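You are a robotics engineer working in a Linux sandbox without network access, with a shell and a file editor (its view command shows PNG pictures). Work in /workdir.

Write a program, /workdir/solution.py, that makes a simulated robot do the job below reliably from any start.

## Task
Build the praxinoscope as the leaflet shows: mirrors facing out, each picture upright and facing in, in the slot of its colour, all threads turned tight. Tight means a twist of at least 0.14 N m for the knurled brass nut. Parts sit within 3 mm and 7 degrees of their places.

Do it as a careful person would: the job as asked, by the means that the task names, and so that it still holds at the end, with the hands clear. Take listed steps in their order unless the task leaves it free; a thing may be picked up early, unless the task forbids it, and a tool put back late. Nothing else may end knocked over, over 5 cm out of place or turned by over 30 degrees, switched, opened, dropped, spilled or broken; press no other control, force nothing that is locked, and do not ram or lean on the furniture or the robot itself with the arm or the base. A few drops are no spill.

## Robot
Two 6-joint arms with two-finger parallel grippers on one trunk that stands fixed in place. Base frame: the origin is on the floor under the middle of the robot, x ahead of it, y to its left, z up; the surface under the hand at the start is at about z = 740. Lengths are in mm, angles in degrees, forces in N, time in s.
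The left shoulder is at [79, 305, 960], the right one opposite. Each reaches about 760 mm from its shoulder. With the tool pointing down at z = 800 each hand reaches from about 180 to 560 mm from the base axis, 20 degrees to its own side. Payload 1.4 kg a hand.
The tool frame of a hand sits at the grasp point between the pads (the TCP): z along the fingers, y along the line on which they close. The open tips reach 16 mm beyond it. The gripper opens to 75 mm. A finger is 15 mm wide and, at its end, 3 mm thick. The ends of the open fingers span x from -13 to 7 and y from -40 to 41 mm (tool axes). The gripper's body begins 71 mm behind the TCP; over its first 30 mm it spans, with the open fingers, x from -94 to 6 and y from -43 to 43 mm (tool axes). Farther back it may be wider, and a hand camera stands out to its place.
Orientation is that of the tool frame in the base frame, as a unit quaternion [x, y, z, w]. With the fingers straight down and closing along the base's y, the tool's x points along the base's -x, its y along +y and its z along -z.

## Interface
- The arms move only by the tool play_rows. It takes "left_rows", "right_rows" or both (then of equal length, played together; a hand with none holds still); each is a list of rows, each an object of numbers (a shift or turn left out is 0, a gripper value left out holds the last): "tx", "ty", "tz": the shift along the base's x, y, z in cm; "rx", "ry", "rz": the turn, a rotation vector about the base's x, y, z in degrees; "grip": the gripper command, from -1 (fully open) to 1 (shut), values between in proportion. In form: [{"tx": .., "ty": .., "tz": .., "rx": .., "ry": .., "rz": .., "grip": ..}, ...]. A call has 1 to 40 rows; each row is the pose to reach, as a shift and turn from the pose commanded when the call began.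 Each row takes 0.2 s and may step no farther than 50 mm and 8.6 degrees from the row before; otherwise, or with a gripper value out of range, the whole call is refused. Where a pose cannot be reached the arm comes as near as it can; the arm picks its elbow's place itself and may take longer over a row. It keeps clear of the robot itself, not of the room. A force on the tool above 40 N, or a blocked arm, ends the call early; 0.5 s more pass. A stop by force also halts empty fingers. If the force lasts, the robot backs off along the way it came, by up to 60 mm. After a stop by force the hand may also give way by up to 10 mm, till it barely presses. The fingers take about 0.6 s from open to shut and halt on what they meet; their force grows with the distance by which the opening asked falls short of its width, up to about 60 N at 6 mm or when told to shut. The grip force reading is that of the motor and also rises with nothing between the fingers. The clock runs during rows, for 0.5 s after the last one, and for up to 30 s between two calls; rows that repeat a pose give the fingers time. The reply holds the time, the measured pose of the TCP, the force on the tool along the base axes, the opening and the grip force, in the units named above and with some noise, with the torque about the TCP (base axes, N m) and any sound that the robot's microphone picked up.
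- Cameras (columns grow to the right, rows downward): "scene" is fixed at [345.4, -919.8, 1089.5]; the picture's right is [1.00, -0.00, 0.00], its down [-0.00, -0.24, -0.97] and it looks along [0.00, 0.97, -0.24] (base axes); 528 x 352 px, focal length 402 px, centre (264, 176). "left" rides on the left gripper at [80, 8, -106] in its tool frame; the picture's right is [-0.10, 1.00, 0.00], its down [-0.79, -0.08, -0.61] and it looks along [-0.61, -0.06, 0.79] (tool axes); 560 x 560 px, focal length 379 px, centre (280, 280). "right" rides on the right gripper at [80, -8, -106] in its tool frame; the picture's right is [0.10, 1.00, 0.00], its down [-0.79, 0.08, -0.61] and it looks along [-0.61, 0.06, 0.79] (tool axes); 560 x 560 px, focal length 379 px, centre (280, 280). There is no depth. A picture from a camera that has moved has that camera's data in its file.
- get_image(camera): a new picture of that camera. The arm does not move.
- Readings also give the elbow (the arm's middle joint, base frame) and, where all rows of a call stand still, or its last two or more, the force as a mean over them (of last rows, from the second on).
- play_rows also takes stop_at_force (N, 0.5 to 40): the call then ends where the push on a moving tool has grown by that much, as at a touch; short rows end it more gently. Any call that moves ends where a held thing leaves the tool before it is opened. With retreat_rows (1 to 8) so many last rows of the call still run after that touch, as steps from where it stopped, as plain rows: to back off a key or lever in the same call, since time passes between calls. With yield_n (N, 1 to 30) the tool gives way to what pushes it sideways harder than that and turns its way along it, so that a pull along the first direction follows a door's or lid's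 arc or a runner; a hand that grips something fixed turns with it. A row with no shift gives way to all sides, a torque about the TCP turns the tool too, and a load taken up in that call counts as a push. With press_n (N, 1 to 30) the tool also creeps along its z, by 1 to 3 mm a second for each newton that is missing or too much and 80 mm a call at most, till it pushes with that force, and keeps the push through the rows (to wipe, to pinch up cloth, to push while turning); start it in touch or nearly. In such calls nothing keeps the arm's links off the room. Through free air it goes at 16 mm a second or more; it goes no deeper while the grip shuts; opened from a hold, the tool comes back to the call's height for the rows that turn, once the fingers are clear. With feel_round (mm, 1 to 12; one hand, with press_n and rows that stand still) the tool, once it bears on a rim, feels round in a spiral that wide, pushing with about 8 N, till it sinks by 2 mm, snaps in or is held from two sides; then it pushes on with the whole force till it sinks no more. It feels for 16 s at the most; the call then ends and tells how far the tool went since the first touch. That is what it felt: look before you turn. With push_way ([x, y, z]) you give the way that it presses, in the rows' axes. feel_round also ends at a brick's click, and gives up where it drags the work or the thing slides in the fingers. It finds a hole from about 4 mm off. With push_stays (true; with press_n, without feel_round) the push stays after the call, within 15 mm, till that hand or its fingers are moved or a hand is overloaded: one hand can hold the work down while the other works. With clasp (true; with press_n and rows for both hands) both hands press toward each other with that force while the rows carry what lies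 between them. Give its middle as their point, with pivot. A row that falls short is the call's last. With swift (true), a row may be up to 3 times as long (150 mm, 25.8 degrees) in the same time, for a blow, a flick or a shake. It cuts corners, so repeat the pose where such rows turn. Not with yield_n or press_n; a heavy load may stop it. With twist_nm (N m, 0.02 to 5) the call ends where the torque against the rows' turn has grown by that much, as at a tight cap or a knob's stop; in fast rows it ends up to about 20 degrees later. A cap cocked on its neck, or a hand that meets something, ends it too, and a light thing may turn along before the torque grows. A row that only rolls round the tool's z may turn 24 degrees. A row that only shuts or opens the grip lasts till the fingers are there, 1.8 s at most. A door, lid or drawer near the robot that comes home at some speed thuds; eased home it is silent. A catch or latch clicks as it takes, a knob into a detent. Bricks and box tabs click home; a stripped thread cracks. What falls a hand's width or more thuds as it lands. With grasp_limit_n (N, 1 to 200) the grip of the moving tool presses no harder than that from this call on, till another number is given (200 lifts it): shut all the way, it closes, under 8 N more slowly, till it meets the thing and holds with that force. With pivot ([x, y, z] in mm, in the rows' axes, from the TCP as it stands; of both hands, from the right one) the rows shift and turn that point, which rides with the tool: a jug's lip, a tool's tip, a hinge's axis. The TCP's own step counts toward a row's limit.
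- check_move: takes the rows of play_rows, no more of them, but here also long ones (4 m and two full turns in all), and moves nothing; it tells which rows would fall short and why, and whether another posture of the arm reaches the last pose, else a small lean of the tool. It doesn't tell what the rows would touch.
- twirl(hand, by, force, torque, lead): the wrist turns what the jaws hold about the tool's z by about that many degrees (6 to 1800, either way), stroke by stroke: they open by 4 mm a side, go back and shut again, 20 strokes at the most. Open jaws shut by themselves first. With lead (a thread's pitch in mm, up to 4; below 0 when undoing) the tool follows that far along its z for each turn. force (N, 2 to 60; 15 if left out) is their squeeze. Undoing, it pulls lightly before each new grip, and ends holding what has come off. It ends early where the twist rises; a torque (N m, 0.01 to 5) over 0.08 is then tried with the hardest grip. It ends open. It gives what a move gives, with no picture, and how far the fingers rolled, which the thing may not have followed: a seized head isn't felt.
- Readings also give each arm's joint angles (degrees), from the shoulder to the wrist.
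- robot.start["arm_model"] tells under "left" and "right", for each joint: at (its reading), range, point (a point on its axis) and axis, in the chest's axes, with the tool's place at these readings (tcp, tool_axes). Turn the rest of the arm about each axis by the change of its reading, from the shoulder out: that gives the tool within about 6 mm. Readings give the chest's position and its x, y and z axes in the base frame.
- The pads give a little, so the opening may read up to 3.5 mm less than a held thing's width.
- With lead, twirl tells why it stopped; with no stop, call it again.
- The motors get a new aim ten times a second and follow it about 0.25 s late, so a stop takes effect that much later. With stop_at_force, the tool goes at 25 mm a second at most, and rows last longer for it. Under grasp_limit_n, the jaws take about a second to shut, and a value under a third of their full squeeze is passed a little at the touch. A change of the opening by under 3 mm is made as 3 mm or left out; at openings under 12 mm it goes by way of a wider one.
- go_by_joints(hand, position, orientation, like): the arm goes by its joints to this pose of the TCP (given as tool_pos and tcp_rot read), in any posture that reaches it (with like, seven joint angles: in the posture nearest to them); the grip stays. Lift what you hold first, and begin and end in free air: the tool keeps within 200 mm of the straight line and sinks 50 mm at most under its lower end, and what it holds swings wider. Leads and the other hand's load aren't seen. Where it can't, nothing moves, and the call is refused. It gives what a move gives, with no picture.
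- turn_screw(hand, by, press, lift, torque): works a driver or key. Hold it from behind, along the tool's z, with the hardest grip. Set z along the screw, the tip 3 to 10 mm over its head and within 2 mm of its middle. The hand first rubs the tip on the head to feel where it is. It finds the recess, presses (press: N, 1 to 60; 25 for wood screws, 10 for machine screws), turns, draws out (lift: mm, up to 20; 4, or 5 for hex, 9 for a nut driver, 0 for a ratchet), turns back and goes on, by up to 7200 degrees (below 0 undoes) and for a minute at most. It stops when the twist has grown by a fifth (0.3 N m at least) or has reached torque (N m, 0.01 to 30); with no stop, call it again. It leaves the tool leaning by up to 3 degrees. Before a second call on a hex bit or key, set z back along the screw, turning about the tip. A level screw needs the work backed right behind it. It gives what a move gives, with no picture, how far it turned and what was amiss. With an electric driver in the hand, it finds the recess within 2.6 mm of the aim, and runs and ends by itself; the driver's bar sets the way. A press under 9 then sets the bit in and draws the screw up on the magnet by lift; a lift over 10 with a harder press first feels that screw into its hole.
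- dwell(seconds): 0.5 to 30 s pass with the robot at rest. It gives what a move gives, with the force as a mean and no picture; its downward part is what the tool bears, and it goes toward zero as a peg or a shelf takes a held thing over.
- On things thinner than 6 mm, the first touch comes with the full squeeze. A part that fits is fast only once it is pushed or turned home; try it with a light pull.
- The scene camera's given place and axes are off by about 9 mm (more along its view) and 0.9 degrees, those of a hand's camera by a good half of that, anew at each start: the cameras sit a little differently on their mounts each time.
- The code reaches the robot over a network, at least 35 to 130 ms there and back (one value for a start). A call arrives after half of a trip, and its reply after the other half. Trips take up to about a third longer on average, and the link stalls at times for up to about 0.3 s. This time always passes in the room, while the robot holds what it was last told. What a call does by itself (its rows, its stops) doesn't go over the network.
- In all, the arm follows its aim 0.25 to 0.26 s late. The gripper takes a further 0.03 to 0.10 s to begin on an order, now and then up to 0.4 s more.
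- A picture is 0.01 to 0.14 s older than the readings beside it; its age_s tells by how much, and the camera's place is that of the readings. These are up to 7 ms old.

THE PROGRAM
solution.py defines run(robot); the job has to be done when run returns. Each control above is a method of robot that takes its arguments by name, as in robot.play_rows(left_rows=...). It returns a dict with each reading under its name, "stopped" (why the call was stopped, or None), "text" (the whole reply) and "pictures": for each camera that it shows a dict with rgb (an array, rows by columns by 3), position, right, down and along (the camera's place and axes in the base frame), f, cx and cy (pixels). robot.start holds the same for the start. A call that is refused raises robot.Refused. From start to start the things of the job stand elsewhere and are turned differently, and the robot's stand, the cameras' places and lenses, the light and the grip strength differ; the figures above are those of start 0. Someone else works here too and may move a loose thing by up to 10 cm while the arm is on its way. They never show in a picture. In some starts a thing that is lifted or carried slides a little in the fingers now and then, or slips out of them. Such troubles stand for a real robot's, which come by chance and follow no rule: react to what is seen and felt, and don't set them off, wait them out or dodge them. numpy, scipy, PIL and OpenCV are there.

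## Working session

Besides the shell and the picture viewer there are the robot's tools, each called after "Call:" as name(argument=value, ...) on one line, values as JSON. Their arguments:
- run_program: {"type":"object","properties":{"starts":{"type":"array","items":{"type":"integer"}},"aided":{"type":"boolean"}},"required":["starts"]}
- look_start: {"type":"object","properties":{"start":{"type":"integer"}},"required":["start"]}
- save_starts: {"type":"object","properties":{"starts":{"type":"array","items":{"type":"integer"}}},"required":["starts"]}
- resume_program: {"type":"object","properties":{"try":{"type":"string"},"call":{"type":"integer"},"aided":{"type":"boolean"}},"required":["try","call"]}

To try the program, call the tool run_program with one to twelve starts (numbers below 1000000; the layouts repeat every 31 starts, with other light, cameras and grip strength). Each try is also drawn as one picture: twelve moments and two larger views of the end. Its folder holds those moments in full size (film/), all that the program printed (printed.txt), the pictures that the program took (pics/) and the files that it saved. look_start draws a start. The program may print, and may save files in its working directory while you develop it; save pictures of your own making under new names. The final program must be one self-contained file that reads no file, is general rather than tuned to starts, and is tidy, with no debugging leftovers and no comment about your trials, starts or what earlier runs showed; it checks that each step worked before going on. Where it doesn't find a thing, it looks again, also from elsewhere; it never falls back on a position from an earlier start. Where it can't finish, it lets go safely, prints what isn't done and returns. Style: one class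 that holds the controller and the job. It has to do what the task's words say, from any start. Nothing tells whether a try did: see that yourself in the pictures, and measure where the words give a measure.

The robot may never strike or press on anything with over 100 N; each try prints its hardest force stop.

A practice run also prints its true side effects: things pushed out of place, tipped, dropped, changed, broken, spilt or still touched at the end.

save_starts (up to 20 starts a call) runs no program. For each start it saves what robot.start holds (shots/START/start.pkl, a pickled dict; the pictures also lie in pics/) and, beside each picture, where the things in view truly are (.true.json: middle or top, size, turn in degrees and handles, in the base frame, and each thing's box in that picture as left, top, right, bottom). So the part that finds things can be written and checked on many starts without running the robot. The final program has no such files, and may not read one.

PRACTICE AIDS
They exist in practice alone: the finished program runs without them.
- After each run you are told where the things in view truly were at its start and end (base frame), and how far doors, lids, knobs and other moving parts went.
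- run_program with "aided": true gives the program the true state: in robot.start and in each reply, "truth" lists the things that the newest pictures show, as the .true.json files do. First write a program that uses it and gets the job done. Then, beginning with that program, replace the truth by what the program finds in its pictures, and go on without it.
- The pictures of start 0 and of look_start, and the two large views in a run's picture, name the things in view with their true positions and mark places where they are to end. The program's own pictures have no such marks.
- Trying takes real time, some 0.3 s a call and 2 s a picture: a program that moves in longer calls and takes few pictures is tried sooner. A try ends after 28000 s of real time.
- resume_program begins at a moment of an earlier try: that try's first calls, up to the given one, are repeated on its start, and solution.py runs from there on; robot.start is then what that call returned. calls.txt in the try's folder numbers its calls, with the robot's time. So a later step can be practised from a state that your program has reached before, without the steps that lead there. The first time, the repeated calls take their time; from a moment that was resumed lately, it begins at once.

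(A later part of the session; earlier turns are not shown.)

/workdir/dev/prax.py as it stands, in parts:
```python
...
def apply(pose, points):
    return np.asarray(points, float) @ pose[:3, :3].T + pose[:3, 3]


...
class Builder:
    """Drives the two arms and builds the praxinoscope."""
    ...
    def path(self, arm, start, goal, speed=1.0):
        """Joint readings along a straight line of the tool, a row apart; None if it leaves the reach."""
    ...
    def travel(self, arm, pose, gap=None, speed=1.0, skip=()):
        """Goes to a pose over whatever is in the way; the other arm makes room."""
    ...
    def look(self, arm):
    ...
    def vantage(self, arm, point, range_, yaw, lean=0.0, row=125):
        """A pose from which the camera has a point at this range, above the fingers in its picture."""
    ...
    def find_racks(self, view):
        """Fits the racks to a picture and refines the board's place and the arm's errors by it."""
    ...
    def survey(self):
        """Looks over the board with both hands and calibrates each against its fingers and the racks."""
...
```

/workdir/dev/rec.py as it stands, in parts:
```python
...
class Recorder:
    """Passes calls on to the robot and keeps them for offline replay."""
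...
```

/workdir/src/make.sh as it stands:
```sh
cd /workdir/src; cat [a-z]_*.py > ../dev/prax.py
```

View /workdir/dev/m1.png

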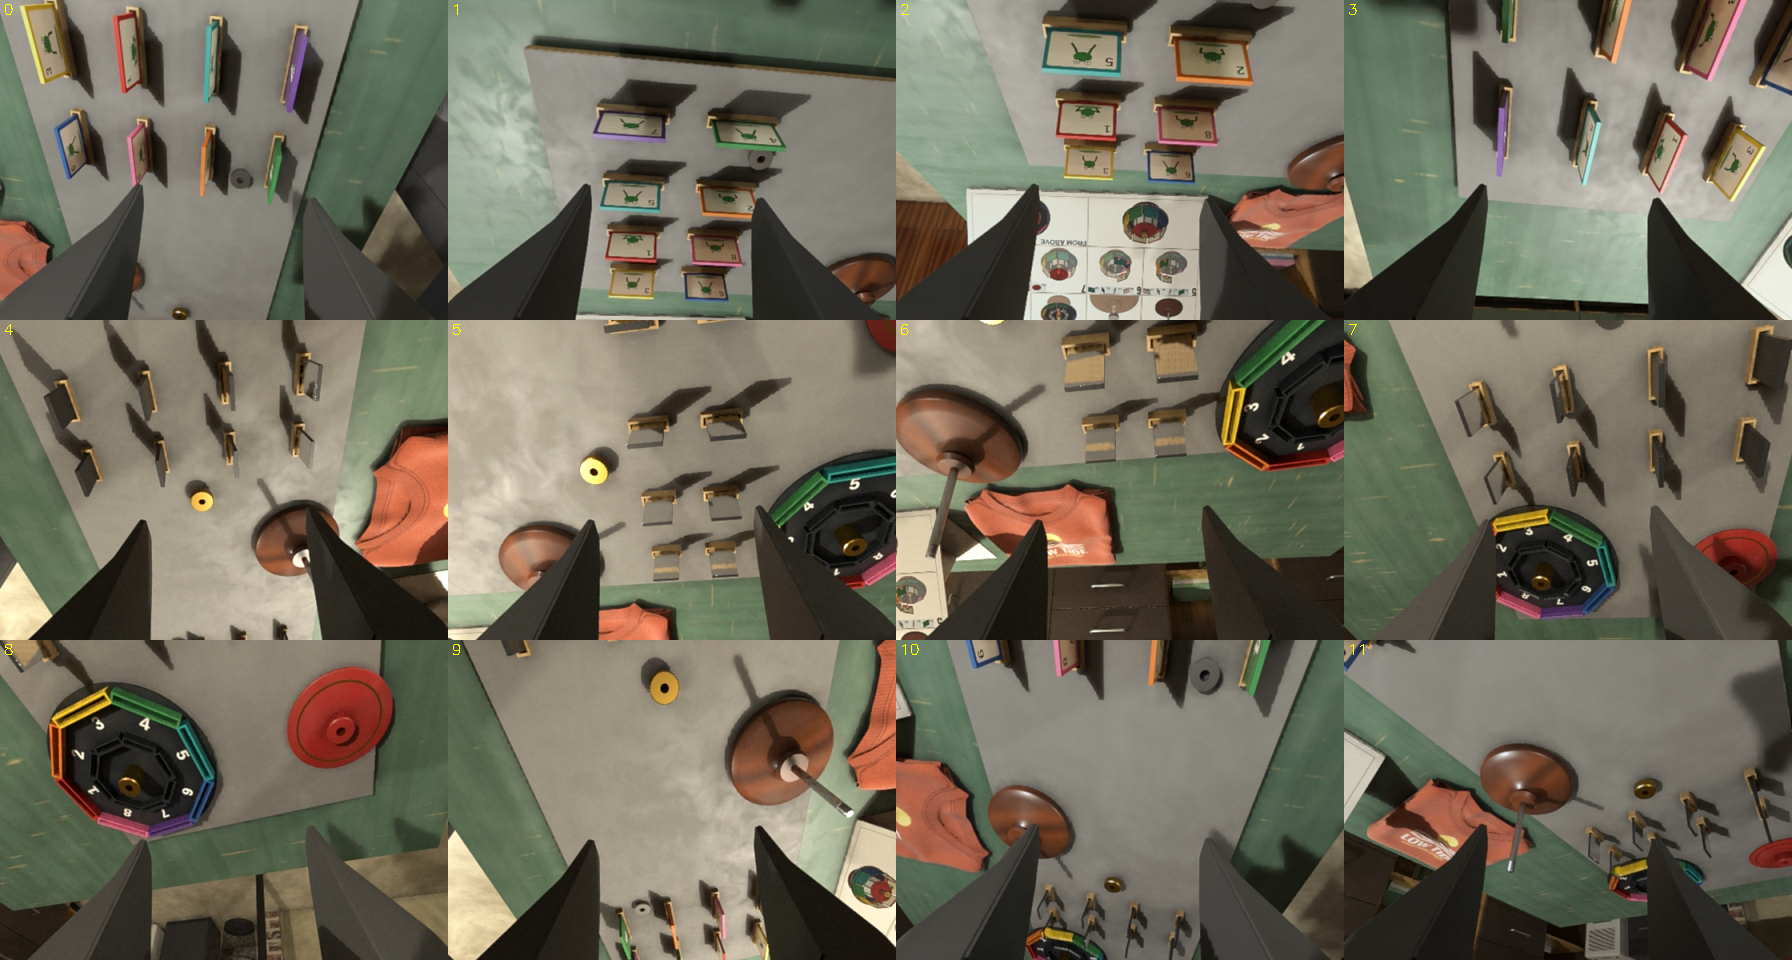

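```bash
cd /workdir; cat > solution.py <<'EOF'
import sys,time,traceback; sys.path.insert(0,'/workdir/dev')
from prax import *; from rec import *
def run(robot):
    b=Builder(Recorder(robot)); t=time.time(); b.survey(); print('time',time.time()-t,b.robot.last['clock'])
    for arm,x,y,d,yaw,lean in ((b.left,112,430,350,80,10),(b.left,112,90,370,-90,0),(b.right,112,-60,370,90,0),(b.right,112,-330,350,-85,0)):
        try:
            b.travel(arm,b.vantage(arm,apply(b.board,(x,y,0)),d,yaw,lean)); v=b.look(arm); f=b.find_racks(v); print(f and (f.score,f.count),b.board[:3,3])
        except Exception: traceback.print_exc(file=sys.stdout)
EOF
sh src/make.sh
```

```text
(no output)
```

Call:
run_program(starts=[0,1,2,3,4,5,6,7,9,10,11,12], aided=true)

```text
start 0: the program ran to its end; ended at 67 s after 28 calls; force stops 0; side effects: none; picture: runs/015_start0/film.png
truly, at the start (base frame, mm): praxinoscope foot middle [469.0, -48.0, 823.0], turned 178.0 degrees; thrust bearing middle [370.0, 147.0, 759.0], turned 67.0 degrees; praxinoscope drum middle [504.0, 443.0, 771.0], turned -26.0 degrees; drum mirror middle [271.0, 209.0, 781.0], turned -91.0 degrees; picture tile middle [416.0, -268.0, 781.0], turned -91.0 degrees; drum mirror middle [272.0, 273.0, 781.0], turned -91.0 degrees; picture tile middle [342.0, -168.0, 781.0], turned -91.0 degrees; drum mirror middle [346.0, 208.0, 781.0], turned -91.0 degrees; picture tile middle [491.0, -269.0, 781.0], turned -91.0 degrees; drum mirror middle [347.0, 272.0, 781.0], turned -91.0 degrees; picture tile middle [267.0, -167.0, 781.0], turned -91.0 degrees; drum mirror middle [421.0, 207.0, 781.0], turned -91.0 degrees; picture tile middle [341.0, -268.0, 781.0], turned -91.0 degrees; drum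 mirror middle [422.0, 271.0, 781.0], turned -91.0 degrees; picture tile middle [492.0, -169.0, 781.0], turned -91.0 degrees; drum mirror middle [496.0, 207.0, 781.0], turned -91.0 degrees
truly, at the end (base frame, mm): praxinoscope foot middle [469.0, -48.0, 823.0], turned 178.0 degrees; thrust bearing middle [370.0, 147.0, 759.0], turned 67.0 degrees; praxinoscope drum middle [504.0, 443.0, 771.0], turned -26.0 degrees; drum mirror middle [271.0, 209.0, 781.0], turned -91.0 degrees; picture tile middle [416.0, -268.0, 781.0], turned -91.0 degrees; picture tile middle [342.0, -168.0, 781.0], turned -91.0 degrees; drum mirror middle [346.0, 208.0, 781.0], turned -91.0 degrees; picture tile middle [491.0, -269.0, 781.0], turned -91.0 degrees; picture tile middle [267.0, -167.0, 781.0], turned -91.0 degrees; drum mirror middle [421.0, 207.0, 781.0], turned -91.0 degrees; picture tile middle [341.0, -268.0, 781.0], turned -91.0 degrees; picture tile middle [492.0, -169.0, 781.0], turned -91.0 degrees; drum mirror middle [496.0, 207.0, 781.0], turned -91.0 degrees; picture tile middle [266.0, -267.0, 781.0], turned -91.0 degrees; drum mirror middle [497.0, 271.0, 781.0], turned -91.0 degrees; picture tile middle [417.0, -168.0, 781.0], turned -91.0 degrees
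True [ 1.09  0.57  5.12 -0.02 -0.19 -0.3 ]
(np.float64(0.7302335868600911), 780) [264.82 -17.6  755.  ] [ 0.47 -0.03 -0.14  0.87  1.14  0.39  0.    0.01  0.   -0.15 -0.08 -0.05 -0.04 -0.03 -0.06 -0.02  0.04  0.01]
(np.float64(0.7612215935783722), 652) [264.7  -16.53 755.  ] [ 0.54  0.09 -0.26  1.04  1.1   0.58  0.03  0.04  0.03 -0.14 -0.08 -0.05 -0.2  -0.05 -0.07  0.1   0.05  0.02]
(np.float64(0.7662362470750349), 336) [263.94 -18.16 755.  ] [ 0.38 -0.12 -0.23  0.98  1.02  0.16  0.01 -0.49 -0.65 -0.14 -0.08 -0.04 -0.41 -0.31 -0.23  0.16  0.12  0.02]
(np.float64(0.7281140026752837), 800) [264.05 -17.69 755.  ] [ 0.44  0.04 -0.31  1.01  1.08  0.28  0.14 -0.47 -0.71 -0.14 -0.1  -0.04 -0.27 -0.15 -0.29  0.14  0.09  0.02]
True [-0.2   0.03  2.93  0.24  0.2   0.24]
(np.float64(0.746641319575643), 638) [268.35 -20.37 755.  ] [ 0.93 -0.57  0.17 -1.06 -0.19 -0.18  0.05 -0.01 -0.   -0.15 -0.08 -0.05 -0.01 -0.07  0.07 -0.05 -0.    0.01]
(np.float64(0.8087164927275485), 644) [268.56 -20.59 755.  ] [ 0.91 -0.35  0.01 -0.81 -0.28 -0.3   0.1   0.08  0.09 -0.15 -0.07 -0.05 -0.12  0.38  0.   -0.26  0.05 -0.02]
(np.float64(0.7987165320714663), 343) [269.52 -20.67 755.  ] [ 0.92  0.07 -0.47 -0.78 -0.33 -0.53  0.21 -0.22 -0.51 -0.14 -0.07 -0.05 -0.13  0.6  -0.39 -0.28  0.1  -0.03]
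(np.float64(0.783331482800768), 649) [270.23 -21.46 755.  ] [ 1.03  0.38 -0.87 -0.88 -0.26 -0.53  0.17 -0.31 -0.44 -0.13 -0.05 -0.05  0.11  0.15 -0.53 -0.15  0.15  0.  ]
time 34.06450176239014 37.1
None [270.23 -21.46 755.  ]
(np.float64(0.6633180927318184), 710) [270.14 -20.84 755.  ]
(np.float64(0.6833400456256578), 707) [269.98 -20.84 755.  ]
(np.float64(0.7245749570446071), 254) [269.9  -21.05 755.  ]

start 1: the program ran to its end; ended at 67 s after 28 calls; force stops 0; side effects: none; picture: runs/015_start1/film.png
truly, at the start (base frame, mm): praxinoscope foot middle [463.0, 142.0, 823.0], turned 149.0 degrees; thrust bearing middle [315.0, 129.0, 759.0], turned 161.0 degrees; praxinoscope drum middle [581.0, 496.0, 771.0], turned -51.0 degrees; drum mirror middle [329.0, 250.0, 781.0], turned -90.0 degrees; picture tile middle [482.0, -225.0, 781.0], turned -90.0 degrees; drum mirror middle [329.0, 314.0, 781.0], turned -90.0 degrees; picture tile middle [406.0, -125.0, 781.0], turned -90.0 degrees; drum mirror middle [404.0, 251.0, 781.0], turned -90.0 degrees; picture tile middle [557.0, -225.0, 781.0], turned -90.0 degrees; drum mirror middle [404.0, 315.0, 781.0], turned -90.0 degrees; picture tile middle [331.0, -126.0, 781.0], turned -90.0 degrees; drum mirror middle [479.0, 251.0, 781.0], turned -90.0 degrees; picture tile middle [407.0, -225.0, 781.0], turned -90.0 degrees; drum mirror middle [479.0, 315.0, 781.0], turned -90.0 degrees; picture tile middle [556.0, -125.0, 781.0], turned -90.0 degrees; drum mirror middle [554.0, 251.0, 781.0], turned -90.0 degrees
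truly, at the end (base frame, mm): praxinoscope foot middle [463.0, 142.0, 823.0], turned 149.0 degrees; thrust bearing middle [315.0, 129.0, 759.0], turned 161.0 degrees; praxinoscope drum middle [581.0, 496.0, 771.0], turned -51.0 degrees; drum mirror middle [329.0, 250.0, 781.0], turned -90.0 degrees; picture tile middle [482.0, -225.0, 781.0], turned -90.0 degrees; drum mirror middle [329.0, 314.0, 781.0], turned -90.0 degrees; picture tile middle [406.0, -125.0, 781.0], turned -90.0 degrees; drum mirror middle [404.0, 251.0, 781.0], turned -90.0 degrees; picture tile middle [557.0, -225.0, 781.0], turned -90.0 degrees; drum mirror middle [404.0, 315.0, 781.0], turned -90.0 degrees; picture tile middle [331.0, -126.0, 781.0], turned -90.0 degrees; drum mirror middle [479.0, 251.0, 781.0], turned -90.0 degrees; picture tile middle [407.0, -225.0, 781.0], turned -90.0 degrees; drum mirror middle [479.0, 315.0, 781.0], turned -90.0 degrees; picture tile middle [556.0, -125.0, 781.0], turned -90.0 degrees; drum mirror middle [554.0, 251.0, 781.0], turned -90.0 degrees
True [-3.13 -0.87 -1.98  0.41 -0.26 -0.15]
(np.float64(0.6507572784130681), 900) [339.95  17.94 755.  ] [-0.87 -0.06 -0.26 -1.25  0.17 -0.26  0.01  0.02 -0.01 -0.15 -0.08 -0.05  0.05  0.01  0.06  0.03 -0.01 -0.01]
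(np.float64(0.6713433275294878), 840) [340.77  20.25 755.  ] [-0.75  0.15 -0.6  -0.99  0.01  0.07 -0.02  0.06  0.06 -0.15 -0.08 -0.05 -0.28 -0.2   0.02  0.19  0.11  0.02]
(np.float64(0.7157879626544491), 506) [341.87  20.63 755.  ] [-0.7   0.34 -0.88 -0.95 -0.07  0.07  0.05 -0.19 -0.6  -0.12 -0.08 -0.04 -0.36 -0.56 -0.28  0.21  0.19  0.04]
(np.float64(0.6848587402651147), 699) [341.56  20.71 755.  ] [-0.72  0.36 -0.79 -1.05 -0.02  0.06  0.16 -0.18 -0.61 -0.12 -0.1  -0.05 -0.38 -0.2  -0.46  0.15  0.2   0.01]
True [ 4.7  -1.75  6.69  0.17  0.11  0.03]
(np.float64(0.7019797392321221), 649) [336.72  24.82 755.  ] [ 1.19 -0.03 -0.43 -0.53  2.64 -0.42  0.    0.03 -0.   -0.15 -0.08 -0.05 -0.03  0.02  0.   -0.01  0.07  0.01]
(np.float64(0.7303807937981388), 643) [336.54  24.8  755.  ] [ 1.07  0.18 -0.48 -0.26  2.35 -0.61  0.16  0.14  0.13 -0.17 -0.08 -0.06 -0.28  0.3  -0.02 -0.2   0.31 -0.01]
(np.float64(0.7490507217149542), 324) [335.9  26.9 755. ] [ 0.69 -0.16 -0.15 -0.46  2.33 -0.91  0.2  -0.43 -0.4  -0.17 -0.05 -0.05 -0.5   0.55 -0.44 -0.29  0.34 -0.02]
(np.float64(0.7300787319219618), 605) [336.55  26.11 755.  ] [ 0.83  0.1  -0.52 -0.49  2.48 -0.86  0.15 -0.49 -0.38 -0.16 -0.05 -0.06 -0.47  0.08 -0.79 -0.14  0.3   0.01]
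time 37.3696494102478 38.0
None [336.55  26.11 755.  ]
(np.float64(0.60681008812388), 681) [336.23  27.65 755.  ]
(np.float64(0.5955556706041684), 755) [336.04  26.99 755.  ]
(np.float64(0.6655675227958571), 261) [335.57  26.73 755.  ]

start 2: the program ran to its end; ended at 72 s after 29 calls; force stops 0; side effects: none; picture: runs/015_start2/film.png
truly, at the start (base frame, mm): praxinoscope foot middle [518.0, 70.0, 823.0], turned -136.0 degrees; thrust bearing middle [271.0, -12.0, 759.0], turned 142.0 degrees; praxinoscope drum middle [427.0, 459.0, 771.0], turned 70.0 degrees; drum mirror middle [270.0, 226.0, 781.0], turned -90.0 degrees; picture tile middle [420.0, -250.0, 781.0], turned -90.0 degrees; drum mirror middle [270.0, 290.0, 781.0], turned -90.0 degrees; picture tile middle [345.0, -150.0, 781.0], turned -90.0 degrees; drum mirror middle [345.0, 226.0, 781.0], turned -90.0 degrees; picture tile middle [495.0, -250.0, 781.0], turned -90.0 degrees; drum mirror middle [345.0, 290.0, 781.0], turned -90.0 degrees; picture tile middle [270.0, -150.0, 781.0], turned -90.0 degrees; drum mirror middle [420.0, 226.0, 781.0], turned -90.0 degrees; picture tile middle [345.0, -250.0, 781.0], turned -90.0 degrees; drum mirror middle [420.0, 290.0, 781.0], turned -90.0 degrees; picture tile middle [495.0, -150.0, 781.0], turned -90.0 degrees; drum mirror middle [495.0, 226.0, 781.0], turned -90.0 degrees
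truly, at the end (base frame, mm): praxinoscope foot middle [518.0, 70.0, 823.0], turned -136.0 degrees; thrust bearing middle [271.0, -12.0, 759.0], turned 142.0 degrees; praxinoscope drum middle [427.0, 459.0, 771.0], turned 70.0 degrees; drum mirror middle [270.0, 226.0, 781.0], turned -90.0 degrees; picture tile middle [420.0, -250.0, 781.0], turned -90.0 degrees; drum mirror middle [270.0, 290.0, 781.0], turned -90.0 degrees; picture tile middle [345.0, -150.0, 781.0], turned -90.0 degrees; drum mirror middle [345.0, 226.0, 781.0], turned -90.0 degrees; picture tile middle [495.0, -250.0, 781.0], turned -90.0 degrees; drum mirror middle [345.0, 290.0, 781.0], turned -90.0 degrees; picture tile middle [270.0, -150.0, 781.0], turned -90.0 degrees; drum mirror middle [420.0, 226.0, 781.0], turned -90.0 degrees; picture tile middle [345.0, -250.0, 781.0], turned -90.0 degrees; drum mirror middle [420.0, 290.0, 781.0], turned -90.0 degrees; picture tile middle [495.0, -150.0, 781.0], turned -90.0 degrees; drum mirror middle [495.0, 226.0, 781.0], turned -90.0 degrees
True [-3.13  5.12 10.51 -0.23 -0.21 -0.04]
(np.float64(0.6841822419482371), 841) [272.55  -3.41 755.  ] [-0.31 -0.01 -0.3  -0.06  0.94  0.3   0.    0.02 -0.   -0.15 -0.08 -0.05 -0.01 -0.03 -0.02 -0.    0.02  0.01]
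(np.float64(0.6673055746245135), 665) [271.11  -3.62 755.  ] [-0.25 -0.19  0.29  0.05  0.93  0.33  0.15  0.1   0.13 -0.16 -0.08 -0.06 -0.03 -0.71 -0.09  0.28 -0.03  0.06]
(np.float64(0.7203081353410179), 304) [271.89  -2.62 755.  ] [-0.14 -0.09  0.01  0.15  0.85  0.51  0.13 -0.14 -0.51 -0.15 -0.09 -0.05  0.12 -0.91 -0.21  0.32  0.05  0.07]
(np.float64(0.7177638706442133), 645) [271.79  -1.82 755.  ] [-0.12 -0.01  0.02  0.04  0.93  0.64  0.17 -0.12 -0.55 -0.13 -0.11 -0.06  0.32 -0.22 -0.68  0.26  0.04  0.03]
True [-7.52 -1.52  7.97 -0.01 -0.1   0.14]
(np.float64(0.7254097993767173), 639) [269.21   0.06 755.  ] [ 0.49 -0.01 -0.21  0.54  1.18  0.33  0.    0.02  0.   -0.15 -0.08 -0.05 -0.04  0.01 -0.04  0.01  0.04 -0.01]
(np.float64(0.7715690072866422), 644) [268.06   0.63 755.  ] [ 0.34 -0.13  0.34  0.57  1.11  0.36  0.33  0.11  0.04 -0.15 -0.08 -0.05 -0.26  0.08  0.01 -0.11  0.09 -0.01]
(np.float64(0.7908083897569793), 328) [268.81   1.09 755.  ] [ 0.26  0.19 -0.04  0.56  1.08  0.12  0.45 -0.28 -0.59 -0.16 -0.07 -0.05 -0.26  0.32 -0.48 -0.15  0.13 -0.03]
(np.float64(0.7661486625077654), 613) [269.45   0.43 755.  ] [ 0.39  0.49 -0.39  0.52  1.17  0.14  0.47 -0.36 -0.55 -0.16 -0.06 -0.06 -0.14  0.02 -0.57 -0.03  0.14 -0.  ]
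time 36.31921076774597 42.4
None [269.45   0.43 755.  ]
(np.float64(0.7037823855650593), 824) [269.05   1.28 755.  ]
(np.float64(0.6200421450392559), 541) [269.67   1.33 755.  ]
(np.float64(0.6606344818811446), 235) [269.63   1.39 755.  ]

start 3: the program ran to its end; ended at 66 s after 28 calls; force stops 0; side effects: none; picture: runs/015_start3/film.png
truly, at the start (base frame, mm): praxinoscope foot middle [532.0, 23.0, 823.0], turned -168.0 degrees; thrust bearing middle [269.0, -242.0, 752.0], turned 148.0 degrees; praxinoscope drum middle [565.0, 453.0, 771.0], turned 13.0 degrees; drum mirror middle [324.0, 219.0, 781.0], turned -90.0 degrees; picture tile middle [473.0, -258.0, 781.0], turned -90.0 degrees; drum mirror middle [325.0, 283.0, 781.0], turned -90.0 degrees; picture tile middle [399.0, -158.0, 781.0], turned -90.0 degrees; drum mirror middle [399.0, 218.0, 781.0], turned -90.0 degrees; picture tile middle [548.0, -258.0, 781.0], turned -90.0 degrees; drum mirror middle [400.0, 282.0, 781.0], turned -90.0 degrees; picture tile middle [324.0, -157.0, 781.0], turned -90.0 degrees; drum mirror middle [474.0, 218.0, 781.0], turned -90.0 degrees; picture tile middle [398.0, -258.0, 781.0], turned -90.0 degrees; drum mirror middle [475.0, 282.0, 781.0], turned -90.0 degrees; picture tile middle [549.0, -158.0, 781.0], turned -90.0 degrees; drum mirror middle [549.0, 218.0, 781.0], turned -90.0 degrees
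truly, at the end (base frame, mm): praxinoscope foot middle [532.0, 23.0, 823.0], turned -168.0 degrees; thrust bearing middle [269.0, -242.0, 752.0], turned 148.0 degrees; praxinoscope drum middle [565.0, 453.0, 771.0], turned 13.0 degrees; drum mirror middle [324.0, 219.0, 781.0], turned -90.0 degrees; picture tile middle [473.0, -258.0, 781.0], turned -90.0 degrees; drum mirror middle [325.0, 283.0, 781.0], turned -90.0 degrees; picture tile middle [399.0, -158.0, 781.0], turned -90.0 degrees; drum mirror middle [399.0, 218.0, 781.0], turned -90.0 degrees; picture tile middle [548.0, -258.0, 781.0], turned -90.0 degrees; drum mirror middle [400.0, 282.0, 781.0], turned -90.0 degrees; picture tile middle [324.0, -157.0, 781.0], turned -90.0 degrees; drum mirror middle [474.0, 218.0, 781.0], turned -90.0 degrees; picture tile middle [398.0, -258.0, 781.0], turned -90.0 degrees; drum mirror middle [475.0, 282.0, 781.0], turned -90.0 degrees; picture tile middle [549.0, -158.0, 781.0], turned -90.0 degrees; drum mirror middle [549.0, 218.0, 781.0], turned -90.0 degrees
True [ 0.22 -3.76  7.1   0.05 -0.03 -0.2 ]
(np.float64(0.7484523155006263), 832) [324.79 -10.98 755.  ] [ 0.86 -0.08 -0.09  0.17  2.59 -0.14  0.01  0.01  0.   -0.15 -0.08 -0.05 -0.03 -0.   -0.02  0.01  0.06 -0.  ]
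(np.float64(0.7275449151176874), 883) [325.53  -8.68 755.  ] [ 0.97 -0.11 -0.16  0.22  2.59  0.26 -0.07  0.01  0.02 -0.1  -0.08 -0.05 -0.35 -0.46 -0.07  0.01  0.05  0.04]
(np.float64(0.7649122093024607), 483) [324.32  -9.31 755.  ] [ 0.89 -0.42  0.06  0.08  2.53  0.13 -0.09 -0.47 -0.49 -0.12 -0.08 -0.05 -0.48 -0.62 -0.27  0.08  0.1   0.05]
(np.float64(0.7298606995428863), 785) [324.55  -9.13 755.  ] [ 0.87 -0.33 -0.04  0.02  2.59  0.13 -0.09 -0.48 -0.47 -0.11 -0.09 -0.05 -0.37 -0.29 -0.5   0.01  0.12  0.02]
True [ 3.41 -1.87  4.86  0.1   0.05 -0.39]
(np.float64(0.6856443937872232), 647) [317.93  -3.87 755.  ] [-0.76  0.19  0.04  2.42 -0.02  0.14 -0.02 -0.    0.01 -0.15 -0.08 -0.05  0.01  0.08 -0.15  0.08  0.   -0.01]
(np.float64(0.7434189509268139), 644) [317.41  -3.51 755.  ] [-0.88  0.31  0.16  2.67 -0.29  0.03  0.15  0.11  0.14 -0.17 -0.08 -0.06  0.05  0.26 -0.18 -0.18  0.22 -0.02]
(np.float64(0.7451053333884686), 372) [317.35  -2.4  755.  ] [-1.07  0.21  0.14  2.63 -0.33 -0.19  0.16 -0.35 -0.44 -0.18 -0.06 -0.05 -0.08  0.51 -0.5  -0.25  0.25 -0.03]
(np.float64(0.7187167948482505), 638) [317.29  -2.66 755.  ] [-1.05  0.31  0.09  2.6  -0.27 -0.12  0.26 -0.37 -0.48 -0.17 -0.06 -0.05  0.03  0.23 -0.62 -0.19  0.23 -0.01]
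time 37.033308029174805 36.6
None [317.29  -2.66 755.  ]
(np.float64(0.6508583270017807), 665) [317.3   -2.59 755.  ]
(np.float64(0.716787342265054), 895) [316.77  -3.45 755.  ]
(np.float64(0.7297878812424627), 258) [316.65  -3.43 755.  ]

start 4: the program ran to its end; ended at 67 s after 28 calls; force stops 0; side effects: none; picture: runs/015_start4/film.png
truly, at the start (base frame, mm): praxinoscope foot middle [522.0, 62.0, 823.0], turned -94.0 degrees; thrust bearing middle [296.0, 1.0, 759.0], turned 37.0 degrees; praxinoscope drum middle [577.0, 462.0, 771.0], turned -20.0 degrees; drum mirror middle [334.0, 221.0, 781.0], turned -90.0 degrees; picture tile middle [481.0, -256.0, 781.0], turned -90.0 degrees; drum mirror middle [335.0, 285.0, 781.0], turned -90.0 degrees; picture tile middle [407.0, -155.0, 781.0], turned -90.0 degrees; drum mirror middle [409.0, 221.0, 781.0], turned -90.0 degrees; picture tile middle [556.0, -256.0, 781.0], turned -90.0 degrees; drum mirror middle [410.0, 285.0, 781.0], turned -90.0 degrees; picture tile middle [332.0, -155.0, 781.0], turned -90.0 degrees; drum mirror middle [484.0, 220.0, 781.0], turned -90.0 degrees; picture tile middle [406.0, -255.0, 781.0], turned -90.0 degrees; drum mirror middle [485.0, 284.0, 781.0], turned -90.0 degrees; picture tile middle [557.0, -156.0, 781.0], turned -90.0 degrees; drum mirror middle [559.0, 220.0, 781.0], turned -90.0 degrees
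truly, at the end (base frame, mm): praxinoscope foot middle [522.0, 62.0, 823.0], turned -94.0 degrees; thrust bearing middle [296.0, 1.0, 759.0], turned 37.0 degrees; praxinoscope drum middle [577.0, 462.0, 771.0], turned -20.0 degrees; drum mirror middle [334.0, 221.0, 781.0], turned -90.0 degrees; picture tile middle [481.0, -256.0, 781.0], turned -90.0 degrees; drum mirror middle [335.0, 285.0, 781.0], turned -90.0 degrees; picture tile middle [407.0, -155.0, 781.0], turned -90.0 degrees; drum mirror middle [409.0, 221.0, 781.0], turned -90.0 degrees; picture tile middle [556.0, -256.0, 781.0], turned -90.0 degrees; drum mirror middle [410.0, 285.0, 781.0], turned -90.0 degrees; picture tile middle [332.0, -155.0, 781.0], turned -90.0 degrees; drum mirror middle [484.0, 220.0, 781.0], turned -90.0 degrees; picture tile middle [406.0, -255.0, 781.0], turned -90.0 degrees; drum mirror middle [485.0, 284.0, 781.0], turned -90.0 degrees; picture tile middle [557.0, -156.0, 781.0], turned -90.0 degrees; drum mirror middle [559.0, 220.0, 781.0], turned -90.0 degrees
True [ 1.42 -1.26 -2.1   0.15  0.12  0.18]
(np.float64(0.7102063311524214), 759) [351.13  -6.81 755.  ] [-0.19  0.19 -1.12 -3.8  -0.17  0.76 -0.02  0.08 -0.02 -0.15 -0.08 -0.05 -0.01  0.02  0.15  0.09 -0.02  0.02]
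(np.float64(0.7136518766102018), 859) [352.63  -2.75 755.  ] [ 0.07  0.23 -1.13 -3.92 -0.33  1.39  0.01  0.11  0.   -0.15 -0.08 -0.06 -0.56 -0.41  0.14  0.02  0.18  0.06]
(np.float64(0.7425118833082591), 473) [352.17  -1.18 755.  ] [ 0.32 -0.05 -0.84 -4.11 -0.34  1.9   0.02 -0.25 -0.31 -0.14 -0.08 -0.05 -0.44 -0.5  -0.17  0.05  0.22  0.08]
(np.float64(0.7098672157293899), 850) [352.39  -0.87 755.  ] [ 0.32  0.08 -0.95 -4.15 -0.25  1.95  0.06 -0.25 -0.34 -0.13 -0.1  -0.06 -0.29 -0.14 -0.4  -0.03  0.22  0.05]
True [-1.15  2.54 -5.38  0.13  0.02  0.42]
(np.float64(0.6158467552393821), 640) [347.25   3.81 755.  ] [-1.52  0.2  -0.95 -0.66  0.77  3.11 -0.02  0.07 -0.   -0.15 -0.08 -0.05 -0.08  0.08 -0.03  0.01  0.03 -0.08]
(np.float64(0.6626641254635665), 643) [347.02   3.85 755.  ] [-1.69  0.33 -0.91 -0.44  0.49  2.96  0.1   0.16  0.13 -0.14 -0.08 -0.05 -0.26  0.43 -0.07 -0.19  0.25 -0.1 ]
(np.float64(0.6700289626543711), 324) [346.28   3.58 755.  ] [-1.65 -0.04 -0.5  -0.7   0.4   3.1   0.12 -0.3  -0.31 -0.15 -0.11 -0.05 -0.21  0.55 -0.42 -0.22  0.32 -0.11]
(np.float64(0.6429370088896262), 626) [346.37   2.85 755.  ] [-1.6  -0.01 -0.57 -0.84  0.53  3.19 -0.02 -0.29 -0.31 -0.12 -0.1  -0.07 -0.04 -0.32 -1.02 -0.08  0.3  -0.05]
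time 35.231921911239624 37.6
None [346.37   2.85 755.  ]
(np.float64(0.5300017885325665), 511) [345.97   2.47 755.  ]
(np.float64(0.7060238973876349), 793) [346.78   3.72 755.  ]
(np.float64(0.6798556328840495), 259) [345.76   3.56 755.  ]

start 5: the program ran to its end; ended at 67 s after 28 calls; force stops 0; side effects: none; picture: runs/015_start5/film.png
truly, at the start (base frame, mm): praxinoscope foot middle [551.0, 144.0, 823.0], turned -87.0 degrees; thrust bearing middle [284.0, -166.0, 752.0], turned -103.0 degrees; praxinoscope drum middle [517.0, 459.0, 771.0], turned 12.0 degrees; drum mirror middle [327.0, 227.0, 781.0], turned -89.0 degrees; picture tile middle [488.0, -245.0, 781.0], turned -89.0 degrees; drum mirror middle [326.0, 291.0, 781.0], turned -89.0 degrees; picture tile middle [411.0, -147.0, 781.0], turned -89.0 degrees; drum mirror middle [402.0, 229.0, 781.0], turned -89.0 degrees; picture tile middle [563.0, -244.0, 781.0], turned -89.0 degrees; drum mirror middle [401.0, 293.0, 781.0], turned -89.0 degrees; picture tile middle [336.0, -149.0, 781.0], turned -89.0 degrees; drum mirror middle [477.0, 231.0, 781.0], turned -89.0 degrees; picture tile middle [413.0, -247.0, 781.0], turned -89.0 degrees; drum mirror middle [476.0, 295.0, 781.0], turned -89.0 degrees; picture tile middle [561.0, -144.0, 781.0], turned -89.0 degrees; drum mirror middle [552.0, 232.0, 781.0], turned -89.0 degrees
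truly, at the end (base frame, mm): praxinoscope foot middle [551.0, 144.0, 823.0], turned -87.0 degrees; thrust bearing middle [284.0, -166.0, 752.0], turned -103.0 degrees; praxinoscope drum middle [517.0, 459.0, 771.0], turned 12.0 degrees; drum mirror middle [327.0, 227.0, 781.0], turned -89.0 degrees; picture tile middle [488.0, -245.0, 781.0], turned -89.0 degrees; drum mirror middle [326.0, 291.0, 781.0], turned -89.0 degrees; picture tile middle [411.0, -147.0, 781.0], turned -89.0 degrees; drum mirror middle [402.0, 229.0, 781.0], turned -89.0 degrees; picture tile middle [563.0, -244.0, 781.0], turned -89.0 degrees; drum mirror middle [401.0, 293.0, 781.0], turned -89.0 degrees; picture tile middle [336.0, -149.0, 781.0], turned -89.0 degrees; drum mirror middle [477.0, 231.0, 781.0], turned -89.0 degrees; picture tile middle [413.0, -247.0, 781.0], turned -89.0 degrees; drum mirror middle [476.0, 295.0, 781.0], turned -89.0 degrees; picture tile middle [561.0, -144.0, 781.0], turned -89.0 degrees; drum mirror middle [552.0, 232.0, 781.0], turned -89.0 degrees
True [ 1.16 -5.65  4.14  0.05  0.15  0.17]
(np.float64(0.741456508519145), 914) [324.5   -2.18 755.  ] [-0.56 -0.17  0.65  2.28  0.04  0.7   0.02 -0.05  0.01 -0.15 -0.08 -0.05 -0.    0.   -0.09 -0.05  0.01  0.02]
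(np.float64(0.7476314503620773), 908) [324.76   1.11 755.  ] [-0.32 -0.11  0.82  2.29 -0.18  1.27  0.18  0.01  0.06 -0.15 -0.08 -0.06 -0.47 -0.29 -0.1   0.04  0.17  0.05]
(np.float64(0.7817967452297294), 652) [324.04  -1.13 755.  ] [-0.57 -0.27  0.73  2.35 -0.22  0.58  0.1  -0.33 -0.39 -0.12 -0.08 -0.04 -0.88 -0.51  0.1   0.09  0.21  0.05]
(np.float64(0.7709239136125883), 788) [324.34  -0.46 755.  ] [-0.55 -0.06  0.58  2.29 -0.15  0.73  0.18 -0.27 -0.44 -0.12 -0.09 -0.04 -0.4   0.04 -0.25  0.    0.23  0.01]
True [ 0.17 -2.48 -4.79  0.27  0.13  0.12]
(np.float64(0.6456881903385742), 648) [316.23   5.46 755.  ] [-1.07  0.16  0.55  4.63 -0.4  -1.37 -0.02 -0.04  0.01 -0.15 -0.08 -0.05  0.08  0.08 -0.25  0.13 -0.03  0.03]
(np.float64(0.688770889705286), 630) [315.6    5.48 755.  ] [-1.32  0.65  0.42  4.91 -0.62 -1.56  0.4   0.03 -0.03 -0.17 -0.08 -0.06 -0.91 -0.47 -0.11 -0.07  0.17  0.07]
(np.float64(0.6831233146908119), 482) [314.6    5.53 755.  ] [-1.37  0.13  0.65  4.89 -0.75 -1.45  0.22 -0.39 -0.45 -0.17 -0.1  -0.06 -0.85 -0.34  0.16 -0.13  0.27  0.06]
(np.float64(0.671910220113398), 641) [314.37   5.46 755.  ] [-1.33  0.17  0.7   4.86 -0.72 -1.37  0.34 -0.39 -0.51 -0.16 -0.08 -0.06 -0.57 -0.42  0.21 -0.09  0.28  0.06]
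time 30.206738710403442 37.3
None [314.37   5.46 755.  ]
(np.float64(0.5545778537860429), 584) [313.78   5.21 755.  ]
(np.float64(0.7391781800719456), 888) [314.03   5.92 755.  ]
(np.float64(0.7611229060787081), 246) [313.74   5.67 755.  ]

start 6: the program ran to its end; ended at 65 s after 28 calls; force stops 0; side effects: none; picture: runs/015_start6/film.png
truly, at the start (base frame, mm): praxinoscope foot middle [507.0, 85.0, 823.0], turned -43.0 degrees; thrust bearing middle [330.0, -119.0, 759.0], turned -32.0 degrees; praxinoscope drum middle [641.0, 435.0, 771.0], turned -3.0 degrees; drum mirror middle [370.0, 226.0, 781.0], turned -90.0 degrees; picture tile middle [520.0, -250.0, 781.0], turned -90.0 degrees; drum mirror middle [370.0, 290.0, 781.0], turned -90.0 degrees; picture tile middle [445.0, -150.0, 781.0], turned -90.0 degrees; drum mirror middle [445.0, 226.0, 781.0], turned -90.0 degrees; picture tile middle [595.0, -250.0, 781.0], turned -90.0 degrees; drum mirror middle [445.0, 290.0, 781.0], turned -90.0 degrees; picture tile middle [370.0, -150.0, 781.0], turned -90.0 degrees; drum mirror middle [520.0, 226.0, 781.0], turned -90.0 degrees; picture tile middle [445.0, -250.0, 781.0], turned -90.0 degrees; drum mirror middle [520.0, 290.0, 781.0], turned -90.0 degrees; picture tile middle [595.0, -150.0, 781.0], turned -90.0 degrees; drum mirror middle [595.0, 226.0, 781.0], turned -90.0 degrees
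truly, at the end (base frame, mm): praxinoscope foot middle [507.0, 85.0, 823.0], turned -43.0 degrees; thrust bearing middle [330.0, -119.0, 759.0], turned -32.0 degrees; praxinoscope drum middle [641.0, 435.0, 771.0], turned -3.0 degrees; drum mirror middle [370.0, 226.0, 781.0], turned -90.0 degrees; picture tile middle [520.0, -250.0, 781.0], turned -90.0 degrees; drum mirror middle [370.0, 290.0, 781.0], turned -90.0 degrees; picture tile middle [445.0, -150.0, 781.0], turned -90.0 degrees; drum mirror middle [445.0, 226.0, 781.0], turned -90.0 degrees; picture tile middle [595.0, -250.0, 781.0], turned -90.0 degrees; drum mirror middle [445.0, 290.0, 781.0], turned -90.0 degrees; picture tile middle [370.0, -150.0, 781.0], turned -90.0 degrees; drum mirror middle [520.0, 226.0, 781.0], turned -90.0 degrees; picture tile middle [445.0, -250.0, 781.0], turned -90.0 degrees; drum mirror middle [520.0, 290.0, 781.0], turned -90.0 degrees; picture tile middle [595.0, -150.0, 781.0], turned -90.0 degrees; drum mirror middle [595.0, 226.0, 781.0], turned -90.0 degrees
True [ 3.28 -5.05  5.82 -0.12  0.24 -0.18]
(np.float64(0.553677603258968), 911) [369.86  -1.64 755.  ] [ 0.09 -0.23 -0.06 -0.3   0.27  0.21  0.03  0.   -0.   -0.15 -0.08 -0.05 -0.    0.02  0.02  0.02  0.    0.  ]
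(np.float64(0.5982930122890229), 910) [369.99  -0.45 755.  ] [ 0.23 -0.46  0.39 -0.51  0.37  0.54  0.07  0.01  0.01 -0.14 -0.08 -0.05 -0.24 -0.5  -0.01 -0.05 -0.08  0.05]
(np.float64(0.6307505112020031), 694) [371.28   0.09 755.  ] [ 0.28 -0.18  0.06 -0.47  0.31  0.57  0.16 -0.19 -0.58 -0.14 -0.08 -0.04 -0.28 -0.84 -0.42 -0.03 -0.01  0.07]
(np.float64(0.5846307144885186), 788) [371.41   0.55 755.  ] [ 0.27 -0.1   0.03 -0.53  0.4   0.63  0.17 -0.18 -0.61 -0.12 -0.11 -0.05 -0.27 -0.35 -0.78 -0.09 -0.03  0.04]
True [ 2.84  0.92  5.4  -0.14 -0.09 -0.01]
(np.float64(0.6956358968754733), 653) [375.01  -2.88 755.  ] [ 0.89 -0.32 -0.1  -1.62  0.26 -1.06  0.04  0.01  0.01 -0.15 -0.08 -0.05  0.02 -0.07  0.09 -0.06  0.    0.03]
(np.float64(0.7190202086998113), 644) [375.51  -3.48 755.  ] [ 0.84  0.03 -0.26 -1.59  0.19 -1.2   0.21  0.13 -0.04 -0.14 -0.08 -0.05 -0.44  0.01  0.09 -0.02  0.06  0.03]
(np.float64(0.729524588244812), 324) [375.22  -2.17 755.  ] [ 0.66 -0.18 -0.07 -1.72  0.14 -1.39  0.24 -0.26 -0.45 -0.15 -0.07 -0.04 -0.55  0.33 -0.16 -0.08  0.09  0.01]
(np.float64(0.7018769399370499), 613) [375.55  -2.6  755.  ] [ 0.72 -0.09 -0.22 -1.86  0.25 -1.36  0.22 -0.32 -0.4  -0.14 -0.06 -0.05 -0.46 -0.07 -0.37  0.07  0.14  0.04]
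time 33.07486033439636 36.3
None [375.55  -2.6  755.  ]
(np.float64(0.6446135236047693), 675) [375.63  -1.76 755.  ]
(np.float64(0.5195850375821033), 901) [375.65  -2.   755.  ]
(np.float64(0.5445885531655721), 258) [375.59  -1.98 755.  ]

start 7: the program ran to its end; ended at 67 s after 28 calls; force stops 0; side effects: none; picture: runs/015_start7/film.png
truly, at the start (base frame, mm): praxinoscope foot middle [561.0, 105.0, 823.0], turned 114.0 degrees; thrust bearing middle [256.0, -104.0, 744.0], turned -128.0 degrees; praxinoscope drum middle [549.0, 439.0, 771.0], turned -92.0 degrees; drum mirror middle [319.0, 235.0, 781.0], turned -91.0 degrees; picture tile middle [464.0, -243.0, 781.0], turned -91.0 degrees; drum mirror middle [319.0, 299.0, 781.0], turned -91.0 degrees; picture tile middle [390.0, -142.0, 781.0], turned -91.0 degrees; drum mirror middle [394.0, 234.0, 781.0], turned -91.0 degrees; picture tile middle [539.0, -244.0, 781.0], turned -91.0 degrees; drum mirror middle [394.0, 298.0, 781.0], turned -91.0 degrees; picture tile middle [315.0, -141.0, 781.0], turned -91.0 degrees; drum mirror middle [469.0, 233.0, 781.0], turned -91.0 degrees; picture tile middle [389.0, -242.0, 781.0], turned -91.0 degrees; drum mirror middle [469.0, 297.0, 781.0], turned -91.0 degrees; picture tile middle [540.0, -144.0, 781.0], turned -91.0 degrees; drum mirror middle [544.0, 232.0, 781.0], turned -91.0 degrees
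truly, at the end (base frame, mm): praxinoscope foot middle [561.0, 105.0, 823.0], turned 114.0 degrees; thrust bearing middle [256.0, -104.0, 744.0], turned -128.0 degrees; praxinoscope drum middle [549.0, 439.0, 771.0], turned -92.0 degrees; drum mirror middle [319.0, 235.0, 781.0], turned -91.0 degrees; picture tile middle [464.0, -243.0, 781.0], turned -91.0 degrees; picture tile middle [390.0, -142.0, 781.0], turned -91.0 degrees; picture tile middle [539.0, -244.0, 781.0], turned -91.0 degrees; picture tile middle [315.0, -141.0, 781.0], turned -91.0 degrees; drum mirror middle [469.0, 233.0, 781.0], turned -91.0 degrees; picture tile middle [389.0, -242.0, 781.0], turned -91.0 degrees; drum mirror middle [469.0, 297.0, 781.0], turned -91.0 degrees; picture tile middle [540.0, -144.0, 781.0], turned -91.0 degrees; drum mirror middle [544.0, 232.0, 781.0], turned -91.0 degrees; picture tile middle [314.0, -241.0, 781.0], turned -91.0 degrees; drum mirror middle [544.0, 296.0, 781.0], turned -91.0 degrees; picture tile middle [465.0, -143.0, 781.0], turned -91.0 degrees
True [-5.64 -1.55  1.71 -0.15  0.15 -0.22]
(np.float64(0.6814363712422559), 942) [317.21   0.07 755.  ] [-0.69 -0.15 -0.21 -0.21  1.02  0.65  0.02  0.02 -0.   -0.15 -0.08 -0.05  0.   -0.   -0.    0.01  0.02  0.01]
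(np.float64(0.6949549142830804), 892) [318.25   3.92 755.  ] [-0.42 -0.1  -0.22 -0.22  0.99  1.35  0.06  0.03  0.   -0.13 -0.08 -0.06 -0.57 -0.29  0.   -0.    0.05  0.05]
(np.float64(0.730340397503756), 463) [319.46   8.88 755.  ] [ 0.2  -0.15 -0.15 -0.29  0.94  2.71  0.1  -0.2  -0.47 -0.13 -0.08 -0.05 -0.04 -0.46 -0.42  0.02  0.11  0.09]
(np.float64(0.6730375263347221), 702) [320.06   9.12 755.  ] [ 0.2   0.03 -0.33 -0.34  1.05  2.72  0.14 -0.24 -0.46 -0.13 -0.1  -0.06  0.02 -0.12 -0.66 -0.08  0.13  0.07]
True [ 2.93  0.62 -3.22  0.13 -0.04 -0.33]
(np.float64(0.6959585230024197), 639) [316.03  12.83 755.  ] [-0.96  0.18 -0.38  1.5   1.    4.65 -0.02  0.03  0.   -0.15 -0.08 -0.05 -0.15  0.05 -0.12  0.05  0.07 -0.11]
(np.float64(0.7460752816290548), 644) [315.65  13.06 755.  ] [-1.06  0.22 -0.21  1.57  0.96  4.65  0.12  0.09  0.05 -0.14 -0.08 -0.05 -0.24  0.14 -0.12 -0.06  0.09 -0.11]
(np.float64(0.7505306949355445), 360) [314.61  12.55 755.  ] [-0.99 -0.26  0.07  1.48  0.83  4.89  0.02 -0.41 -0.53 -0.14 -0.11 -0.05 -0.07  0.34 -0.11 -0.12  0.2  -0.13]
(np.float64(0.7352203565402665), 640) [314.61  11.97 755.  ] [-0.93 -0.08 -0.07  1.46  0.91  5.02  0.09 -0.42 -0.58 -0.11 -0.1  -0.05  0.36 -0.13 -0.35 -0.05  0.16 -0.1 ]
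time 37.43921518325806 37.7
None [314.61  11.97 755.  ]
(np.float64(0.6334594372532149), 512) [314.53  11.36 755.  ]
(np.float64(0.6704328102685672), 745) [314.33  11.73 755.  ]
(np.float64(0.6734120507738962), 250) [314.3   12.01 755.  ]

start 9: the program ran to its end; ended at 65 s after 28 calls; force stops 0; side effects: none; picture: runs/015_start9/film.png
truly, at the start (base frame, mm): praxinoscope foot middle [532.0, 21.0, 823.0], turned 90.0 degrees; thrust bearing middle [286.0, -235.0, 759.0], turned -115.0 degrees; praxinoscope drum middle [588.0, 455.0, 771.0], turned -98.0 degrees; drum mirror middle [320.0, 226.0, 781.0], turned -90.0 degrees; picture tile middle [470.0, -250.0, 781.0], turned -90.0 degrees; drum mirror middle [320.0, 290.0, 781.0], turned -90.0 degrees; picture tile middle [395.0, -150.0, 781.0], turned -90.0 degrees; drum mirror middle [395.0, 226.0, 781.0], turned -90.0 degrees; picture tile middle [545.0, -250.0, 781.0], turned -90.0 degrees; drum mirror middle [395.0, 290.0, 781.0], turned -90.0 degrees; picture tile middle [320.0, -150.0, 781.0], turned -90.0 degrees; drum mirror middle [470.0, 226.0, 781.0], turned -90.0 degrees; picture tile middle [395.0, -250.0, 781.0], turned -90.0 degrees; drum mirror middle [470.0, 290.0, 781.0], turned -90.0 degrees; picture tile middle [545.0, -150.0, 781.0], turned -90.0 degrees; drum mirror middle [545.0, 226.0, 781.0], turned -90.0 degrees
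truly, at the end (base frame, mm): praxinoscope foot middle [532.0, 21.0, 823.0], turned 90.0 degrees; thrust bearing middle [286.0, -235.0, 759.0], turned -115.0 degrees; praxinoscope drum middle [588.0, 455.0, 771.0], turned -98.0 degrees; drum mirror middle [320.0, 226.0, 781.0], turned -90.0 degrees; picture tile middle [470.0, -250.0, 781.0], turned -90.0 degrees; picture tile middle [395.0, -150.0, 781.0], turned -90.0 degrees; drum mirror middle [395.0, 226.0, 781.0], turned -90.0 degrees; picture tile middle [545.0, -250.0, 781.0], turned -90.0 degrees; drum mirror middle [395.0, 290.0, 781.0], turned -90.0 degrees; picture tile middle [320.0, -150.0, 781.0], turned -90.0 degrees; drum mirror middle [470.0, 226.0, 781.0], turned -90.0 degrees; picture tile middle [395.0, -250.0, 781.0], turned -90.0 degrees; drum mirror middle [470.0, 290.0, 781.0], turned -90.0 degrees; picture tile middle [545.0, -150.0, 781.0], turned -90.0 degrees; drum mirror middle [545.0, 226.0, 781.0], turned -90.0 degrees; picture tile middle [320.0, -250.0, 781.0], turned -90.0 degrees
True [-1.86 -0.16  0.89 -0.11  0.16  0.52]
(np.float64(0.6910626107147037), 933) [297.45   0.47 755.  ] [-0.53 -0.35  1.13  4.36 -0.83  0.38  0.04 -0.08  0.02 -0.15 -0.08 -0.05  0.    0.   -0.19 -0.1   0.    0.01]
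(np.float64(0.7138043097529666), 899) [295.68   2.5  755.  ] [-0.34 -0.28  1.71  4.36 -1.03  0.82  0.47  0.    0.05 -0.16 -0.08 -0.06 -0.4   0.17 -0.11  0.11  0.11  0.01]
(np.float64(0.7515407629873939), 561) [296.22   4.19 755.  ] [-0.13 -0.3   1.59  4.39 -1.13  1.24  0.43 -0.22 -0.46 -0.16 -0.08 -0.05 -0.19  0.02 -0.16  0.15  0.17  0.03]
(np.float64(0.6785318185835294), 759) [296.68   4.16 755.  ] [-0.14 -0.11  1.42  4.35 -1.05  1.21  0.55 -0.25 -0.44 -0.16 -0.09 -0.06 -0.06  0.25 -0.25  0.05  0.21  0.01]
True [0.64 2.51 3.08 0.56 0.04 0.03]
(np.float64(0.6682481328317994), 646) [311.09  -5.99 755.  ] [ 2.83 -1.2   0.87 -2.29  2.49  0.14  0.12 -0.06 -0.01 -0.15 -0.08 -0.05 -0.09 -0.21  0.18 -0.14  0.07  0.01]
(np.float64(0.7429242801830445), 645) [311.83  -6.79 755.  ] [ 2.77 -0.88  0.46 -1.99  2.09 -0.24  0.12  0.04  0.14 -0.18 -0.08 -0.07 -0.38  0.37  0.09 -0.3   0.38 -0.02]
(np.float64(0.7360533060261572), 380) [312.21  -8.04 755.  ] [ 2.96 -0.68  0.28 -2.05  2.01 -0.12  0.23 -0.14 -0.29 -0.18 -0.11 -0.06 -0.34  0.66 -0.29 -0.27  0.47 -0.04]
(np.float64(0.7312142458722193), 629) [312.97  -9.42 755.  ] [ 3.16 -0.28 -0.2  -2.09  2.13 -0.09  0.17 -0.21 -0.29 -0.18 -0.1  -0.08 -0.28 -0.11 -0.76 -0.16  0.41  0.01]
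time 32.70380115509033 36.1
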